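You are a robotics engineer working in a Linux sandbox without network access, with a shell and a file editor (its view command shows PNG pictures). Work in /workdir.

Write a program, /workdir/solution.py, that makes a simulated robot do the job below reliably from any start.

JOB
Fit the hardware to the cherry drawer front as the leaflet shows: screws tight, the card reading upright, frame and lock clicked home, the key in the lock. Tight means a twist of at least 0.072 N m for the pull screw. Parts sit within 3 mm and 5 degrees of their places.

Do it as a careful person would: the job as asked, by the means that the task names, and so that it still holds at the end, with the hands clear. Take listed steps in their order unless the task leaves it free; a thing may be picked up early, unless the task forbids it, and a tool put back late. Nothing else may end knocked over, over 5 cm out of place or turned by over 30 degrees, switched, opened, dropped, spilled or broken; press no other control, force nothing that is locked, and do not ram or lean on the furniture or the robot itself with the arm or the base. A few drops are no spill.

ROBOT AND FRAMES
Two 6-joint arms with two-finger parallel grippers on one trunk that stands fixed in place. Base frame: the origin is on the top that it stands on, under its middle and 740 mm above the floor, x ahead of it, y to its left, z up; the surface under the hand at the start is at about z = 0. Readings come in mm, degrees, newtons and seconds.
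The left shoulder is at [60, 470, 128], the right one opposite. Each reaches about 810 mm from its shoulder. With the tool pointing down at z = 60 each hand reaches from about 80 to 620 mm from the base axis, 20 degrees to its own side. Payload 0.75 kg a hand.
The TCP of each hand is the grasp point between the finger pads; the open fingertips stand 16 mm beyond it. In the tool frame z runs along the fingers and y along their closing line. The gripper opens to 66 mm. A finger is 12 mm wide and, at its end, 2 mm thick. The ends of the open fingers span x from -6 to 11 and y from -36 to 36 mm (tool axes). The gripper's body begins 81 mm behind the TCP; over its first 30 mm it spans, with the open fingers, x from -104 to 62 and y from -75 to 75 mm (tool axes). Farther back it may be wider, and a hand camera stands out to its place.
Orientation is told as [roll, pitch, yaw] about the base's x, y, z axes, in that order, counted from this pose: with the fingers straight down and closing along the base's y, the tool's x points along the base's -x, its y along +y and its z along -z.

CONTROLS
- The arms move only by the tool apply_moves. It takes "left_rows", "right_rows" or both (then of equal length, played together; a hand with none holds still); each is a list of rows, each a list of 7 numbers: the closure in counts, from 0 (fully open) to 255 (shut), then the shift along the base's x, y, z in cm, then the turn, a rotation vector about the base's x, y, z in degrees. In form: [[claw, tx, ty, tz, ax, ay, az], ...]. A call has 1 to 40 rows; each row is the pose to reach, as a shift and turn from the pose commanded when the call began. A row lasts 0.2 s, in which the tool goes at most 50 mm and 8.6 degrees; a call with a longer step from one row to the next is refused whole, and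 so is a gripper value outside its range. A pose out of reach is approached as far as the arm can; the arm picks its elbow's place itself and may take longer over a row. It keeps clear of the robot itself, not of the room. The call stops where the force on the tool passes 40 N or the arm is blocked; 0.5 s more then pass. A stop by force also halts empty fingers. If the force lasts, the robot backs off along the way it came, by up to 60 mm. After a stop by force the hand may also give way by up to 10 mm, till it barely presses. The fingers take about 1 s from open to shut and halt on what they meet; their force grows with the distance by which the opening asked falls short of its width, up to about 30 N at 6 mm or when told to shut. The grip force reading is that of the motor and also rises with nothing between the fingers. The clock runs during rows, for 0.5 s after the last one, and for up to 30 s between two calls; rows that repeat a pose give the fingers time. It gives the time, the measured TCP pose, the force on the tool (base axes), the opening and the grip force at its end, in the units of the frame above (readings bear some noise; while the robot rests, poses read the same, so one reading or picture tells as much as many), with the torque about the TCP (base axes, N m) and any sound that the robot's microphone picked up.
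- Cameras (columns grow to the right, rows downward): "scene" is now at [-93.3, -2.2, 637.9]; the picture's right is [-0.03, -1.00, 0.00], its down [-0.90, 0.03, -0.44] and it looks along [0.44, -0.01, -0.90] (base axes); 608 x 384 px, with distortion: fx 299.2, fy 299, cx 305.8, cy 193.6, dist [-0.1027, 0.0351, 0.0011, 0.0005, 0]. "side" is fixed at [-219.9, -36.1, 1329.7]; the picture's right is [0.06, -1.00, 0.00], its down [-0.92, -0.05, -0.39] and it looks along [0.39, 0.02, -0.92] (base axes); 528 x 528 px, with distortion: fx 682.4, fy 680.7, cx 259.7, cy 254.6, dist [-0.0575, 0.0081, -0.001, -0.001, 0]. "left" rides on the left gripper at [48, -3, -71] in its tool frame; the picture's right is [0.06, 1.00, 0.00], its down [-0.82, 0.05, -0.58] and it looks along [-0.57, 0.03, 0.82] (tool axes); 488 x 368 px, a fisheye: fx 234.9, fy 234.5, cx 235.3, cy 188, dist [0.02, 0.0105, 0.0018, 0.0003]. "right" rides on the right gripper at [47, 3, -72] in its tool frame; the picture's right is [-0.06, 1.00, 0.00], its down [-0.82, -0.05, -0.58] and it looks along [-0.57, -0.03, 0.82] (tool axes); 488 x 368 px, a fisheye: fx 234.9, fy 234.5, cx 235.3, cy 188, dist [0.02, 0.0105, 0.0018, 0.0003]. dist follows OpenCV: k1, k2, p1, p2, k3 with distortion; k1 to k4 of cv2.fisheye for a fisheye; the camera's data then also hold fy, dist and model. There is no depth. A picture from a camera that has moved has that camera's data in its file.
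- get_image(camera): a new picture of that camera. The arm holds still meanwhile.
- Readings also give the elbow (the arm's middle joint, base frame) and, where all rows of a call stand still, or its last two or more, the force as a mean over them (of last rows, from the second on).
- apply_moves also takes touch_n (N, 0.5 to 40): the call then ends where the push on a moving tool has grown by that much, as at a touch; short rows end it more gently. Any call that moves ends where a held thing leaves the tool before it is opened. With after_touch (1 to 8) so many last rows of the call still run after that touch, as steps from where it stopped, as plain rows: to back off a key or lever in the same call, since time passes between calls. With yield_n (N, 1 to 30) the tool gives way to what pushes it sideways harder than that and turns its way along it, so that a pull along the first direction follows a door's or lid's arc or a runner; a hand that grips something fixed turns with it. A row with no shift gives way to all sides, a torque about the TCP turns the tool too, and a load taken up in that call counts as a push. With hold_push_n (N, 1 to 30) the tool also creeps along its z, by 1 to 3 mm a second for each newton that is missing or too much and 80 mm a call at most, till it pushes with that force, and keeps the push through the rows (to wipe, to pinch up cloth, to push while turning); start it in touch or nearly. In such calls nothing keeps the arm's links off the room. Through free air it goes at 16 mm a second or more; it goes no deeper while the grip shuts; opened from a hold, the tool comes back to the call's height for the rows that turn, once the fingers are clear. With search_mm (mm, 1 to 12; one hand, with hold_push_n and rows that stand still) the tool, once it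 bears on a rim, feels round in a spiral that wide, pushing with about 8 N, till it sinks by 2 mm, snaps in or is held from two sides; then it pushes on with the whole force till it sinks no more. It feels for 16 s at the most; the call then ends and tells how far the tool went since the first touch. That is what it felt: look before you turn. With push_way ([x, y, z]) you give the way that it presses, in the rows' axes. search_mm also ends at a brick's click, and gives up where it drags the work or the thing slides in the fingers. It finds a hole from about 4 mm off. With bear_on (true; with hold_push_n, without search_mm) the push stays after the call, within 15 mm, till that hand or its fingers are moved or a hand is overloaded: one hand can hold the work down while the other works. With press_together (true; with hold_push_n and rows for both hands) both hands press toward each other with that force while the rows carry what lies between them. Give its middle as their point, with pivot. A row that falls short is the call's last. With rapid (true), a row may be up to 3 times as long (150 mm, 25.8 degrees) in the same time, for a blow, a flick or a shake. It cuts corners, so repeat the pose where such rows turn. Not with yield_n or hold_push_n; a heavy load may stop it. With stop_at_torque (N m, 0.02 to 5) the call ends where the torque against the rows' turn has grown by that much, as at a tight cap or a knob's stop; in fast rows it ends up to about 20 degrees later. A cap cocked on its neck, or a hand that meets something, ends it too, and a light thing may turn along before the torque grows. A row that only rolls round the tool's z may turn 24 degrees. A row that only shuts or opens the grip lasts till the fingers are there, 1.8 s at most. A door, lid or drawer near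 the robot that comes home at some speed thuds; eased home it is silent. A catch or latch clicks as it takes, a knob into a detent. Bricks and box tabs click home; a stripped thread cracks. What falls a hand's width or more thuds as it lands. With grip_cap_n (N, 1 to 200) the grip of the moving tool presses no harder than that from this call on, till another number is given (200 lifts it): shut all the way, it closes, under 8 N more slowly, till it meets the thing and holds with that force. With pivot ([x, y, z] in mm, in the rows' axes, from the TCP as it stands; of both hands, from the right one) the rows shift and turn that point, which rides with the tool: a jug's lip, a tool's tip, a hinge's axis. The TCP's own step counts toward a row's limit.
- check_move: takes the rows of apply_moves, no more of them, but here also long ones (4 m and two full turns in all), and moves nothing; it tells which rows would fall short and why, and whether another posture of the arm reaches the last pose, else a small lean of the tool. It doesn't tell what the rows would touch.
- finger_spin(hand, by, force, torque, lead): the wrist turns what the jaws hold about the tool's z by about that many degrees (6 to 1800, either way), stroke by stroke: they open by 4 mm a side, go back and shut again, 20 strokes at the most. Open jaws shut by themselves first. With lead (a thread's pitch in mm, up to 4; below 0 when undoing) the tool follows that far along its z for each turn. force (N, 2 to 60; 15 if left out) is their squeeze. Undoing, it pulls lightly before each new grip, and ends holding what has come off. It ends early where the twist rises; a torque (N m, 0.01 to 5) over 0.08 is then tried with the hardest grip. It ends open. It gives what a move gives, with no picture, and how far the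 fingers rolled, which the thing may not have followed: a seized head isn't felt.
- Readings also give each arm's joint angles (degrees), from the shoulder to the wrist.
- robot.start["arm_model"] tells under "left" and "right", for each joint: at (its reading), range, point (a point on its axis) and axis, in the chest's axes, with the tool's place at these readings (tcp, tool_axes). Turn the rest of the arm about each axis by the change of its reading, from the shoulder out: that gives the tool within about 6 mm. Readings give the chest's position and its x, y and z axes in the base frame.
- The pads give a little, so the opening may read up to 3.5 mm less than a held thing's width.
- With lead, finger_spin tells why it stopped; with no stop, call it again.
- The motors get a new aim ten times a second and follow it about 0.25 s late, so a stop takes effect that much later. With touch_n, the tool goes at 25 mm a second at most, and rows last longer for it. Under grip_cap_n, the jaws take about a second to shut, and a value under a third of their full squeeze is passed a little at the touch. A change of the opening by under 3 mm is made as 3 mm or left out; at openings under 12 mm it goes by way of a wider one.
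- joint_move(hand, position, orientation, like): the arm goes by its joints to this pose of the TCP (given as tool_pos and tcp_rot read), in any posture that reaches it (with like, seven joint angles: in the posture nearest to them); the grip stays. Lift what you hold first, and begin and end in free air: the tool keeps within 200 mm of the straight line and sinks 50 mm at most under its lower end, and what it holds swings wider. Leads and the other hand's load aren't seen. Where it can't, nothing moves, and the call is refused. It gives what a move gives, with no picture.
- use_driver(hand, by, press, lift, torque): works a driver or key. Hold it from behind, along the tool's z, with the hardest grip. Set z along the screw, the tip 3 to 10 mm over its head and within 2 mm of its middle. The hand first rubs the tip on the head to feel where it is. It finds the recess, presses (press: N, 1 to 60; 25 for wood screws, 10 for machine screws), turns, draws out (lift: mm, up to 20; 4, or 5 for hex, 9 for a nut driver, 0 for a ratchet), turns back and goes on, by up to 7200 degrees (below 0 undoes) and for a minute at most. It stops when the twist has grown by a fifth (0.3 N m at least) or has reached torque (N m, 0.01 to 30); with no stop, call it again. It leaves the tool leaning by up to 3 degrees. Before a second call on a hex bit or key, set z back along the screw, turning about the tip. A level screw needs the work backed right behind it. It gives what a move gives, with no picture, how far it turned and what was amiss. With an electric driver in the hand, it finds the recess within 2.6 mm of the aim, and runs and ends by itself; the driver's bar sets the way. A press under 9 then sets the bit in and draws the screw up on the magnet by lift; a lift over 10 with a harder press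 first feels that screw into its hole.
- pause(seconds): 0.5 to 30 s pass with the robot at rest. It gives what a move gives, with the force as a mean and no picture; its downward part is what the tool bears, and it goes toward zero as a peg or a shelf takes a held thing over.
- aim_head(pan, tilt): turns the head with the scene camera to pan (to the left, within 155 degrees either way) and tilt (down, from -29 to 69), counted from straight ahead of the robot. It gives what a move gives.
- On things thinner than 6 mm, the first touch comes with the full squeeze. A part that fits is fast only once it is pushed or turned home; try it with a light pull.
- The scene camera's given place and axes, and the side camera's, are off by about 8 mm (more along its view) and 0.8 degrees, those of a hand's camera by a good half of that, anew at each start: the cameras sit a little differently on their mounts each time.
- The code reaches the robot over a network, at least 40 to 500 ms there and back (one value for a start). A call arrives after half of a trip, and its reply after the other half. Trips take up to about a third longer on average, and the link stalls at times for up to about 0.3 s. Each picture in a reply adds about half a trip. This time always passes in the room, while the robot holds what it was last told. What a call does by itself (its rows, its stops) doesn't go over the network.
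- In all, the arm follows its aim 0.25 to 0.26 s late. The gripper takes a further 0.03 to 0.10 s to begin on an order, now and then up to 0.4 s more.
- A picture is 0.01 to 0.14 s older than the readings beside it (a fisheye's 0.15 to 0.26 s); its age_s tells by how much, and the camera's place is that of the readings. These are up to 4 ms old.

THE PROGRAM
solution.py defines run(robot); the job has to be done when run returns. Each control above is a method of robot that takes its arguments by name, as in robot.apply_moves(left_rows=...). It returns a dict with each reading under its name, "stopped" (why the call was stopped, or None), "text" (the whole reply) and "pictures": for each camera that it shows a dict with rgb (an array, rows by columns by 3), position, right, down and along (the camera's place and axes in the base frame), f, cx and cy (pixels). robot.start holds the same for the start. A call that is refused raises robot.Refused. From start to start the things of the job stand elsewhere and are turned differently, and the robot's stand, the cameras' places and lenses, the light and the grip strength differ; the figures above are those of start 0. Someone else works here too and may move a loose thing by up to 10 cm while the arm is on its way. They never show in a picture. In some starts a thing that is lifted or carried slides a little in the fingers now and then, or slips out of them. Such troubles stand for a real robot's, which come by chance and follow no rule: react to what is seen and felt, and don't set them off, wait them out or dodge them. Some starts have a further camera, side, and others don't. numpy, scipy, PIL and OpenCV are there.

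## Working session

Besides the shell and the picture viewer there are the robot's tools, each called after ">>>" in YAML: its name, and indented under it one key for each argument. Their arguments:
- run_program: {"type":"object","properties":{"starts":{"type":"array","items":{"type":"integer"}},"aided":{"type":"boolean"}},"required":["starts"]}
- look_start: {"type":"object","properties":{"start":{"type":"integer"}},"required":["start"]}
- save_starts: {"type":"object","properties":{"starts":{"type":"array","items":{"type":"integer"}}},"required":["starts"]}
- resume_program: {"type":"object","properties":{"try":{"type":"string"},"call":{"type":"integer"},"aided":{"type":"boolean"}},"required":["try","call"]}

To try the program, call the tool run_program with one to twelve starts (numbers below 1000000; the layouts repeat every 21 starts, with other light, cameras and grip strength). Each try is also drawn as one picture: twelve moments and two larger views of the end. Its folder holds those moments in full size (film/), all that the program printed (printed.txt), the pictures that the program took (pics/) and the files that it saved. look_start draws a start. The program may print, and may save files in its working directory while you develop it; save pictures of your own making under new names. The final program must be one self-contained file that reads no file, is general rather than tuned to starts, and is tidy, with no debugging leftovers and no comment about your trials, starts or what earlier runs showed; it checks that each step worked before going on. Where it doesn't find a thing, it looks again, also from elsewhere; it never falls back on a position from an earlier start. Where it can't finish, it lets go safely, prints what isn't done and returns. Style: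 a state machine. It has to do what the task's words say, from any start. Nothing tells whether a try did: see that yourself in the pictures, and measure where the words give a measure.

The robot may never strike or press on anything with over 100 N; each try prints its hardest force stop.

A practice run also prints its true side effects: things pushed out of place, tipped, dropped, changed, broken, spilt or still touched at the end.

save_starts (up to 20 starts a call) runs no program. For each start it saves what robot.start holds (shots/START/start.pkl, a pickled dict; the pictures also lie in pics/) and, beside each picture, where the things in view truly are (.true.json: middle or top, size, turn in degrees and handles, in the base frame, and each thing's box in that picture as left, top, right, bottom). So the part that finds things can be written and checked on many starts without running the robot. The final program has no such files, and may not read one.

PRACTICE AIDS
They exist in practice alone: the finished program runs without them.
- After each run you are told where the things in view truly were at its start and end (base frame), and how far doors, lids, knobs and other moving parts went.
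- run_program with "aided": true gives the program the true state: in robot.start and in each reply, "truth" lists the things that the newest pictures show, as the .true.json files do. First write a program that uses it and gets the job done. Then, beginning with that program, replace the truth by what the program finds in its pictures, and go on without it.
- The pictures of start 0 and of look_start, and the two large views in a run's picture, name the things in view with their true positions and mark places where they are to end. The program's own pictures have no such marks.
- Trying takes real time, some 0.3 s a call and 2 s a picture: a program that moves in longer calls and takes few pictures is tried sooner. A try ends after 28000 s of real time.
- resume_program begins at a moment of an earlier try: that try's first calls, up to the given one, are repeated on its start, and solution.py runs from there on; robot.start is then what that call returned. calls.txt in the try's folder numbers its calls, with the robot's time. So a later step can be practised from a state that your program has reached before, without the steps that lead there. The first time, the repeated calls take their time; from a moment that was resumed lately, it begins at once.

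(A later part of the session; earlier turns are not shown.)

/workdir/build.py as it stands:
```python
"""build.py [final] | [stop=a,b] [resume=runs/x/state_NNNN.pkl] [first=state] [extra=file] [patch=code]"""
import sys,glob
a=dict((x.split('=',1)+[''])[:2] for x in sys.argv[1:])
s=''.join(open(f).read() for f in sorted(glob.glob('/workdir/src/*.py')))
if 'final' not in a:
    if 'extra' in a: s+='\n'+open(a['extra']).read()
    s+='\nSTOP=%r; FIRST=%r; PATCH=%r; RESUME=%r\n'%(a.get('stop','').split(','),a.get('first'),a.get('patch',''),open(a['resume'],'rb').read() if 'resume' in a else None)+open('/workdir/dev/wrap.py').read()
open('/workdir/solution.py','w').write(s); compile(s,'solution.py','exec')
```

```bash
cd /workdir && wc -l src/*.py dev/*.py build.py && cat src/70_job.py
```

```text
    62 src/10_geom.py
    61 src/20_camera.py
   117 src/25_edges.py
    74 src/30_survey.py
    49 src/40_models.py
   126 src/45_parts.py
   264 src/50_arm.py
    49 src/60_turn.py
   490 src/70_job.py
    32 dev/base0.py
    23 dev/clear.py
    16 dev/eye.py
    27 dev/fr.py
    25 dev/fr2.py
     7 dev/fr3.py
     7 dev/fr4.py
    18 dev/g1.py
    49 dev/g2.py
    12 dev/g3.py
    38 dev/g4.py
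    16 dev/id.py
    25 dev/id10.py
    13 dev/id11.py
    10 dev/id12.py
     8 dev/id13.py
    36 dev/id14.py
    18 dev/id2.py
    23 dev/id3.py
    12 dev/id4.py
    21 dev/id5.py
    14 dev/id6.py
    21 dev/id7.py
    15 dev/id8.py
     9 dev/id9.py
    16 dev/kin.py
    35 dev/lay.py
    22 dev/lg.py
    47 dev/lib.py
    20 dev/mock.py
    11 dev/mont.py
    11 dev/nj.py
    16 dev/plot.py
     9 dev/show.py
   135 dev/vis0.py
    67 dev/wrap.py
     8 build.py
  2184 total


# ---------------------------------------------------------------- the job

ROUGH = (20, 20, 12, 3, 3, 4)       # how far off a thing's pose may be at a hand's first look
NEAR = (4, 4, 3, .6, .6, 1)         # and after the hand has come closer
LEVEL = (20, 20, 4, .2, .2, 4)      # and where too little of it shows to tell its tilt
GRIPPER = np.array([(-104, -75, -230), (66, 75, -50)])      # corners of the gripper's body in tool axes
CARRY = 75                          # things are carried with their lowest point this high


class Job:
    """The state machine. Each state is a method that returns the name of the next one."""

    def __init__(self, robot):
        self.robot = robot
        self.left, self.right = Arm(robot, 'left'), Arm(robot, 'right')
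        self.places = {}        # newest pose of each thing on the table
        self.done = []          # steps of the leaflet that are done
        self.name = None        # the present step
        self.grasped = None     # pose of the held thing in tool axes as the fingers closed
        self.held = None        # and at the newest look
        self.slack = [SCREW_X, -SCREW_X]        # where screws stand that are not tight yet
        self.docked = None      # pose of the screwdriver in its stand

    @property
    def part(self):
        return PARTS[self.name]

    @property
    def arm(self):
        """The arm on the side where the present part is kept."""
        return self.left if self.name in PARTS and self.part.stand == 'board' else self.right

    @property
    def screw(self):
        return self.slack[-1]

    # ---- getting about

    def clearance(self, T):
        """The gap between the gripper's body at T and the two screwdrivers in their stand."""
        if 'driver' not in self.places:
            return np.inf
        local = apply(inv(T) @ self.places['driver'], UPRIGHTS[:, :3])
        return (norm(local - np.clip(local, *GRIPPER), axis=1) - UPRIGHTS[:, 3]).min()

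    def travel(self, arm, goal):
        """Take a hand to a pose, by a detour if the straight way leads near the screwdrivers."""
        start = arm.T
        need = min(25, self.clearance(start), self.clearance(goal)) - 2

        def cost(stops):
            poses = [T for A, B in zip([start] + stops, stops) for T in arm.stretch(A, B, 60)]
            return (sum(norm(B[:3, 3] - A[:3, 3]) for A, B in zip([start] + stops, stops))
                    + 100 * max(need - min(map(self.clearance, poses)), 0)
                    + 20 * max(max(max(10 - arm.spare(T), 150 - arm.reach(T), 0) for T in poses[:-1]), 0))

        routes = [[goal]]
        if cost([goal]) > norm(goal[:3, 3] - start[:3, 3]) + 1:
            for x, y, z in box(spaced(140, 70), spaced(140, 70), (0,)).tolist() + [(0, 0, 170)]:
                routes += [[shift(x, y, z) @ start, goal], [shift(x, y, z) @ goal, goal]]
        arm.go(*min(routes, key=cost), step=45)

    def park(self, *arms):
        """Raise these hands and swing them aside, out of the head camera's view."""
        for arm in arms:
            side = np.sign(arm.shoulder[1])
            home = hand_down(240, 470 * side, 285, 0)
            if norm(arm.T[:3, 3] - home[:3, 3]) > 30:
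                up = shift(z=max(110 - arm.T[2, 3], 0)) @ arm.T
                high = hand_down(min(up[0, 3], 250), side * max(side * up[1, 3], 130), 270, heading(arm.T))
                arm.go(up, high, home, step=48)

    # ---- looking

    def survey(self, *names):
        """Find these things with the head camera."""
        self.park(self.right, self.left)
        missing = list(names)
        for pan, tilt in ((0, 60), (-25, 55), (25, 55)):
            self.robot.aim_head(pan=pan, tilt=tilt)
            view = View(self.robot.get_image(camera='scene')['pictures']['scene'])
            maps = colour_maps(view, mat_tint(view))
            for name in list(missing):
                _, T = spot(view, maps, LOOKS[name])
                x, y = T[:2, 3]
                score, T = spot(view, maps, LOOKS[name], (x - 220, x + 220, y - 220, y + 220), 2.5,
                                heading(T) + spaced(4, 1))
                if score > .4:
                    self.places[name] = T
                    missing.remove(name)
            if not missing:
                return
        raise Trouble('could not find: ' + ', '.join(missing))

    def locate(self, arm, name, model, wide=False, view=None, spread=None):
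        """Measure a thing's pose with a hand's camera, starting from where it was last seen."""
        pairs, T = [(view or arm.look(), model)], self.places[name]
        if wide:
            T = search([(pairs[0][0], model[::2])], T, spaced(45, 3), spaced(45, 3), yaws=spaced(6, 2))
            T, match = fit(pairs, T, spread or ROUGH, (10, 7, 5, 3, 2, 1.5))
        else:
            T = search([(pairs[0][0], model[::2])], T, spaced(9, 1.5), spaced(9, 1.5), blur=2)
            T, match = fit(pairs, T, spread or NEAR)
        if match < .5:
            raise Trouble(f'the {name} is not where it was')
        self.places[name] = T
        return T

    def target(self):
        """Where the present part belongs, in the base frame."""
        return self.places['front'] @ self.part.home

    def offset(self, T):
        """The shift and turn of the present part, standing at T, from its place."""
        off = inv(self.target()) @ T
        return np.r_[off[:3, 3], rotvec(off[:3, :3])]

    def feel(self):
        """Measure how the part sits in the hand. Returns the picture, with the part left out."""
        arm, part, view = self.arm, self.part, self.arm.look()
        T, match = fit([(view, part.edges if part.shank is None else part.shank)], arm.T @ self.grasped, part.loose)
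        view.hide(T, part.body, 2)
        self.held = inv(arm.T) @ T
        arm.point = apply(self.held, (0, 0, part.body[:, 2].min()))
        print('held', (inv(self.grasped) @ self.held)[:3, 3], rotvec((inv(self.grasped) @ self.held)[:3, :3]))
        return view

    def sight(self, wide=False):
        """Look at the held part and the front. Returns the part's shift and turn from its place."""
        view = self.feel()
        self.locate(self.arm, 'front', front_edges(self.done), wide, view)
        if self.part.hole is not None:
            T, match = fit([(view, self.part.hole)], self.target(), (.6, .6, .01, .01, .01, .01), (3, 2, 1.5))
            self.places['front'] = T @ inv(self.part.home)
        print('   off', self.offset(self.arm.T @ self.held))
        return self.offset(self.arm.T @ self.held)

    def inspect(self):
        """Look at the part where it lies on the front. Returns its shift and turn from its place."""
        part, view = self.part, self.arm.look()
        clear = view.hidden.copy()
        view.hide(self.target(), part.body, 6)
        self.locate(self.arm, 'front', front_edges(self.done), view=view)
        view.hidden = clear
        T = search([(view, part.edges)], self.target(), spaced(8, 1), spaced(8, 1), blur=1.5)
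        T, match = fit([(view, part.edges)], T, (2, 2, 2, 1, 1, 2))
        print('   lies', self.offset(T))
        return self.offset(T)

    def feel_driver(self):
        """Measure how the screwdriver sits in the hand. Returns the picture, with it left out."""
        arm, view = self.right, self.right.picture()
        T, match = fit([(view, DRIVER_FACE)], arm.T @ self.grasped, (2, 2, 1, 1, 1, 2))
        self.held = inv(arm.T) @ T
        arm.point = self.held[:3, 3]
        print('driver', arm.point)
        for body in DRIVER_BODIES:
            view.hide(T, body, 1)
        return arm.look(view)

    def watch(self, azimuth=None):
        """A picture of the bit from between the left fingers, with its pose counted from the front."""
        arm = self.left
        if azimuth is not None:
            goal = self.places['watched front'] @ planar(self.screw, PULL_ROW, azimuth - 90) @ grasp(-87, 46, 0, 28)
            arm.go(*[shift(y=70, z=70) @ goal] * (norm(arm.miss(goal)) > 250), goal)
        view = arm.look()
        view.T = inv(self.locate(arm, 'watched front', front_edges(self.done), azimuth is not None, view)) @ view.T
        return view

    def gauge(self, *views):
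        """Find the bit in such pictures, and from that where the front lies for the right arm.
        Two pictures settle it; a single one only trims it. Returns the bit's tip in the front's frame."""
        driver = self.right.T @ self.held
        T = inv(self.places['front']) @ driver
        toward = [(inv(T) @ view.T)[:2, 3] for view in views]
        pairs = [(view, moved(planar(0, 0, math.degrees(math.atan2(-y, -x))), DRIVER_BIT))
                 for view, (x, y) in zip(views, toward)]
        if len(views) > 1:
            T = search(pairs, T, spaced(8, 1), spaced(8, 1), spaced(8, 2), blur=1.2)
        T, match = fit(pairs, T, (3, 3, 3, 1.5, 1.5, .01) if len(views) > 1 else (.3, .3, .3, .3, .3, .01), (3, 2, 1.5))
        if match < .5:
            raise Trouble('the left camera does not show the bit')
        self.places['front'] = driver @ inv(T)
        print('bit', T[:3, 3], np.degrees(T[:2, 2]))
        return T[:3, 3]

    # ---- states

    def prepare(self):
        self.park(self.right, self.left)
        for arm in (self.left, self.right):
            arm.calibrate()
        return 'turn_front'

    def turn_front(self):
        """Swing the front round on the mat till both arms reach the places that they serve."""
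        self.survey(*LOOKS)
        surveyed, fronts = dict(self.places), {}
        for arm, yaw in ((self.left, 0), (self.right, 180)):
            x, y = PUSH_POINTS[arm.side]
            self.places['front'] = surveyed['front']
            arm.claw = 0
            arm.go(hand_down(240, np.sign(y) * 230, 240, yaw),
                   arm.vantage(apply(surveyed['front'], (x * .8, y * .3, TOP)), yaw, 140), step=48)
            fronts[arm] = self.locate(arm, 'front', front_edges(), wide=True)
            arm.claw = 255
            beside = hand_down(*apply(fronts[arm], (x, y + np.sign(y) * 16, 7 + TIP)), yaw)
            arm.go(shift(z=45) @ beside)
            arm.settle(shift(z=45) @ beside, 2, 2)
            arm.go(beside, step=20)
        middle = np.mean([T[:3, 3] for T in fronts.values()], 0)
        correction = shift(*(middle - surveyed['front'][:3, 3])[:2])
        self.places = {name: correction @ T for name, T in surveyed.items()}
        states = plan_turn(self.places, self.left, self.right)
        aims = {}
        for arm, front in fronts.items():
            x, y = PUSH_POINTS[arm.side]
            path = [hand_down(*p + (front[:3, 3] - middle)[:2], arm.T[2, 3], heading(arm.T))
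                    for p in on_front(states, (x, y - np.sign(y) * 4))]
            aims[arm] = arm.aims([blend(A, B, f) for A, B in zip([arm.T] + path, path) for f in (.5, 1)])
        if play(aims):
            raise Trouble('the front did not slide')
        self.places['front'] = planar(*states[-1])
        backs = {arm: 12 * np.sign(PUSH_POINTS[arm.side][1]) * self.places['front'][:3, 1] for arm in fronts}
        play({arm: arm.aims([shift(*back[:2], z) @ arm.T for z in (0, 5, 20, 45, 70, 85)]) for arm, back in backs.items()})
        self.park(self.right)
        return 'choose'

    def choose(self):
        """Go on with the leaflet's next step."""
        for self.name in STEPS:
            if self.name not in self.done:
                other = self.right if self.arm is self.left else self.left
                if abs(other.T[1, 3]) < 300:
                    self.park(other)
                return 'take' if self.name in PARTS else 'fetch_driver'
        self.park(self.right, self.left)
        return 'end'

    def pick_grasp(self, T):
        """The best of the part's grasps, if it stands at T, for the screwdrivers and the arm's joints."""
        arm, spins = self.arm, range(0, 360, 15) if self.part.stand == 'screws' else (0,)
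        choices = [(planar(0, 0, spin), G, cost) for G, cost in self.part.grasps for spin in spins]

        def cost(choice):
            H = T @ choice[0] @ choice[1]
            gap = min(self.clearance(H), self.clearance(shift(z=50) @ H))
            body = norm(apply(H, (0, 0, -80))[:2] - arm.shoulder)
            return (choice[2] + 3 * max(18 - gap, 0) - .05 * min(gap, 60) + max(abs(arm.spin(H)) - 130, 0)
                    + abs(arm.spin(H)) / 100 + max(180 - body, 0))

        inward = shift(*5 * (arm.shoulder - T[:2, 3]) / norm(arm.shoulder - T[:2, 3]))
        for spin, G, _ in sorted(choices, key=cost):
            H = T @ spin @ G
            if norm(H[:2, 3] - arm.shoulder) > 230 or arm.reaches(inward @ H):
                print('grasp gap', self.clearance(H), 'spin', arm.spin(H), G[:3, 3], rotvec(G[:3, :3] @ DOWN))
                return spin, G
        raise Trouble(f'the {self.name} is out of reach')

    def find_on_stand(self, spin, wide=False):
        """The part's pose, from a look at its stand."""
        arm, part, view = self.arm, self.part, self.arm.look()
        T = self.locate(arm, part.stand, stand_edges(part.stand, self.done), wide, view) @ part.rest @ spin
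        return T if self.name == 'key' else fit([(view, part.edges)], T, (2, 2, .2, .1, .1, 1))[0]

    def take(self):
        """Pick the part off its stand."""
        arm, part, G = self.arm, self.part, None
        arm.point = np.zeros(3)
        arm.aim_claw(part.width + 18)
        for _ in range(2):
            last, (spin, G) = G, self.pick_grasp(self.places[part.stand] @ part.rest)
            if G is not last:
                self.travel(arm, shift(z=80) @ self.places[part.stand] @ part.rest @ spin @ G)
                T, turn = self.find_on_stand(spin, wide=True), spin
        for height in (40, 14):
            arm.go(shift(z=height) @ T @ G, step=25)
            T = self.find_on_stand(turn)
        arm.settle(shift(z=4) @ T @ G, 1, 1.5)
        arm.settle(T @ G, .8, .5, 7)
        T = self.find_on_stand(turn)
        print('grasp', (inv(T @ G) @ arm.T)[:3, 3])
        self.grasped = inv(arm.T) @ T
        self.grasped[1, 3] = 0
        arm.grip(0, grip_cap_n=CARD_GRIP if self.name == 'card' else 200)
        print('width', arm.width)
        if not -3.6 < arm.width - part.width < 1.5:
            raise Trouble(f'the fingers missed the {self.name}')
        for rise in (6, 12):
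            arm.nudge(T[:3, 2] * rise)
        self.feel()
        arm.go(shift(z=CARRY - apply(arm.T, arm.point)[2]) @ arm.T)
        self.feel()
        return 'carry'

    def over_home(self, height):
        """The hand's pose that has the held part this high over its place."""
        return self.target() @ shift(z=height) @ inv(self.held)

    def carry(self):
        self.travel(self.arm, self.over_home(CARRY - TOP + self.part.entry))
        self.sight(wide=True)
        self.arm.go(self.over_home(self.part.entry + 14), step=25)
        self.sight()
        return 'lay' if self.part.entry < 3 else 'insert'

    def align(self, height, within=.3):
        """Bring the held part this high over its place, looking after every correction."""
        arm = self.arm
        for _ in range(8):
            arm.settle(self.over_home(height), .8 * within, .8, 3, lean=2)
            off = self.sight()
            tip = (inv(self.target()) @ arm.T @ [*arm.point, 1])[:2]
            if abs(off[5]) > self.part.turn or norm(off[3:5]) > 1.5:
                arm.go(self.over_home(height + 4), step=12)
                self.sight()
            elif abs(tip).max() < within and abs(off[2] - height) < 1.2:
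                return

    def lay(self):
        """Set a flat part down on its recess."""
        arm, part = self.arm, self.part
        rim = part.entry - min(0, apply(inv(self.held), box((-4.8, 4.8), (0,), (TIP,)))[:, 2].min())
        for _ in range(3):
            self.align(rim + 2)
            arm.nudge(arm.miss(self.over_home(rim - 2)))
            if abs(self.sight()[:2]).max() < .5:
                break
            arm.nudge((0, 0, 4))
            self.sight()
        return 'let_go'

    def insert(self):
        """Feed a part into its hole, as far as it goes freely."""
        arm, part = self.arm, self.part
        for _ in range(5):
            self.align(part.entry + 2)
            last, height = np.inf, part.entry + 2
            while 1.2 < height < last - 1:
                arm.nudge(arm.miss(self.over_home(max(height - 4.5, -.5))))
                last, height = height, self.sight()[2]
            if height < part.entry - 4:
                return 'let_go'
            # It stands on the rim, which tells how far it is from the camera.
            ray = inv(self.held)[:3, :3] @ (arm.point - arm.eye[:3, 3])
            self.grasped = self.held @ shift(*ray * (part.entry - height) / ray[2])
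            arm.nudge((0, 0, 5))
            self.sight()
        raise Trouble(f'the {self.name} does not go into its hole')

    def let_go(self):
        arm = self.arm
        arm.grip(self.part.width + 8, grip_cap_n=200)
        arm.point = np.zeros(3)
        arm.nudge((0, 0, 10))
        arm.go(shift(z=20) @ arm.T)
        return 'press' if self.name in SNAP_SPAN else 'check'

    def press(self):
        """Press the part down with the fingertips till it snaps home."""
        arm = self.arm
        arm.aim_claw(SNAP_SPAN[self.name])
        arm.point, arm.sounds = np.array([0, 0, TIP]), ''
        top = self.part.body[:, 2].max() + self.inspect()[2]
        arm.go(self.target() @ grasp(0, top + 10))
        top = self.part.body[:, 2].max() + self.inspect()[2]
        arm.settle(self.target() @ grasp(0, top + 2), .4)
        for force in (1, 6, 11, 16):
            arm.push(self.target() @ grasp(0, top - 2), force)
            if 'snap' in arm.sounds:
                break
        arm.push(shift(z=3) @ arm.T, 0)
        arm.go(shift(z=30) @ arm.T)
        if 'snap' not in arm.sounds:
            raise Trouble(f'the {self.name} did not snap home')
        return 'check'

    def check(self):
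        self.inspect()
        self.done.append(self.name)
        self.arm.go(shift(z=CARRY + TIP - self.arm.T[2, 3]) @ self.arm.T)
        return 'choose'

    def fetch_driver(self):
        """Take the electric screwdriver from behind and draw it out of its stand."""
        arm, stand = self.right, self.places['driver']
        arm.claw, arm.point = 0, np.zeros(3)
        arm.go(shift(z=max(300 - arm.T[2, 3], 0)) @ arm.T,
               arm.vantage(apply(stand, (10, 0, 226)), heading(stand) + 90, 65), step=48)
        model = np.vstack([STANDS['driver'], moved(DRIVER_REST, DRIVER_CAP)])
        T = self.locate(arm, 'driver', model, wide=True) @ DRIVER_REST
        for height in (85, 40):
            arm.settle(T @ shift(z=height) @ DRIVER_GRASP, 1.5, 2)
            pairs = [(arm.look(), DRIVER_CAP)]
            T = search(pairs, T, spaced(6, 1), spaced(6, 1), yaws=spaced(12, 2), blur=1.5)
            T, match = fit(pairs, T, (3, 3, 1, .3, .3, 2))
            if match < .6:
                raise Trouble('the screwdriver is not in its stand')
        arm.settle(T @ DRIVER_GRASP, 1, 2)
        arm.grip(0, grip_cap_n=200)
        if abs(arm.width - DRIVER_WIDTH) > 3:
            raise Trouble('the fingers missed the screwdriver')
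        self.grasped = inv(arm.T) @ T
        stand = self.locate(arm, 'driver', STANDS['driver'], view=self.feel_driver(), spread=LEVEL)
        self.grasped, self.docked, arm.load = self.held, inv(stand) @ arm.T @ self.held, DRIVER_WEIGHT
        arm.go(arm.T @ shift(z=-80), step=20)
        return 'aim_bit'

    def bit_at(self, height):
        """The right hand's pose that has the bit's tip over the next screw, this high above the table."""
        return self.places['front'] @ shift(self.screw, PULL_ROW, height) @ inv(self.held)

    def aim_bit(self):
        """Bring the bit just over the screw's head, watched by the left hand's camera."""
        arm = self.right
        self.left.claw, self.left.point = 0, np.zeros(3)
        arm.go(self.bit_at(72), step=30)
        self.locate(arm, 'front', front_edges(self.done), True, self.feel_driver(), LEVEL)
        arm.go(self.bit_at(46), step=20)
        self.feel_driver()
        self.places['watched front'] = self.places['front']
        self.gauge(self.watch(28), self.watch(-28))
        arm.go(self.bit_at(42), step=12)
        for _ in range(5):
            arm.settle(self.bit_at(SEATED + 5.5), .3, 1, 4, lean=3)
            if norm(self.gauge(self.watch())[:2] - (self.screw, PULL_ROW)) < .55:
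                break
        return 'drive'

    def drive(self):
        """Press the bit into the screw; the driver runs by itself till its clutch clicks."""
        arm = self.right
        arm.sounds = ''
        for height in (SEATED + 1.5, SEATED - 1):
            arm.nudge(arm.miss(self.bit_at(height)))
        start, height = arm.T, SEATED
        for count in range(10):
            arm.push(shift(z=height - 1.5 - SEATED) @ pose(start[:3, :3], start[:3, 3] + self.way(start)), 5)
            height = self.gauge(self.watch())[2]
            if 'click' in arm.sounds or count > 2 and height > SEATED - 1:
                break
        tight = 'click' in arm.sounds and abs(height - DRIVEN) < 1.8
        arm.push(shift(z=2) @ arm.T, 0)
        arm.nudge((0, 0, 10))
        arm.go(self.bit_at(72), step=20)
        if not tight:
            raise Trouble('the screw did not run in')
        self.slack.pop()
        return 'aim_bit' if self.slack else 'return_driver'

    def way(self, start):
        return apply(self.bit_at(SEATED), self.right.point) - apply(start, self.right.point)

    def return_driver(self):
        """Put the screwdriver back into its stand."""
        arm = self.right

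        def docked(height):
            return self.places['driver'] @ shift(z=height) @ self.docked @ inv(self.held)

        self.park(self.left)
        self.feel_driver()
        arm.go(shift(z=15) @ arm.T, docked(90))
        self.locate(arm, 'driver', STANDS['driver'], True, self.feel_driver(), LEVEL)
        for height in (74, 68, 55):
            arm.settle(docked(height), .8, 1.5, 4, lean=1.5)
            self.locate(arm, 'driver', STANDS['driver'], view=self.feel_driver(), spread=LEVEL)
            print('dock', arm.miss(docked(height)))
        arm.go(docked(2), step=15)
        arm.settle(docked(0), 1.5, 1, 2, lean=3)
        print('dock', arm.miss(docked(0)))
        arm.grip(66)
        arm.load, arm.point = 0, np.zeros(3)
        arm.go(arm.T @ shift(z=-90), step=25)
        self.done.append(self.name)
        return 'choose'

    def run(self, state='prepare'):
        while state != 'end':
            state = self.step(state)

    def step(self, state):
        return getattr(self, state)()


def run(robot):
    Job(robot).run()
```

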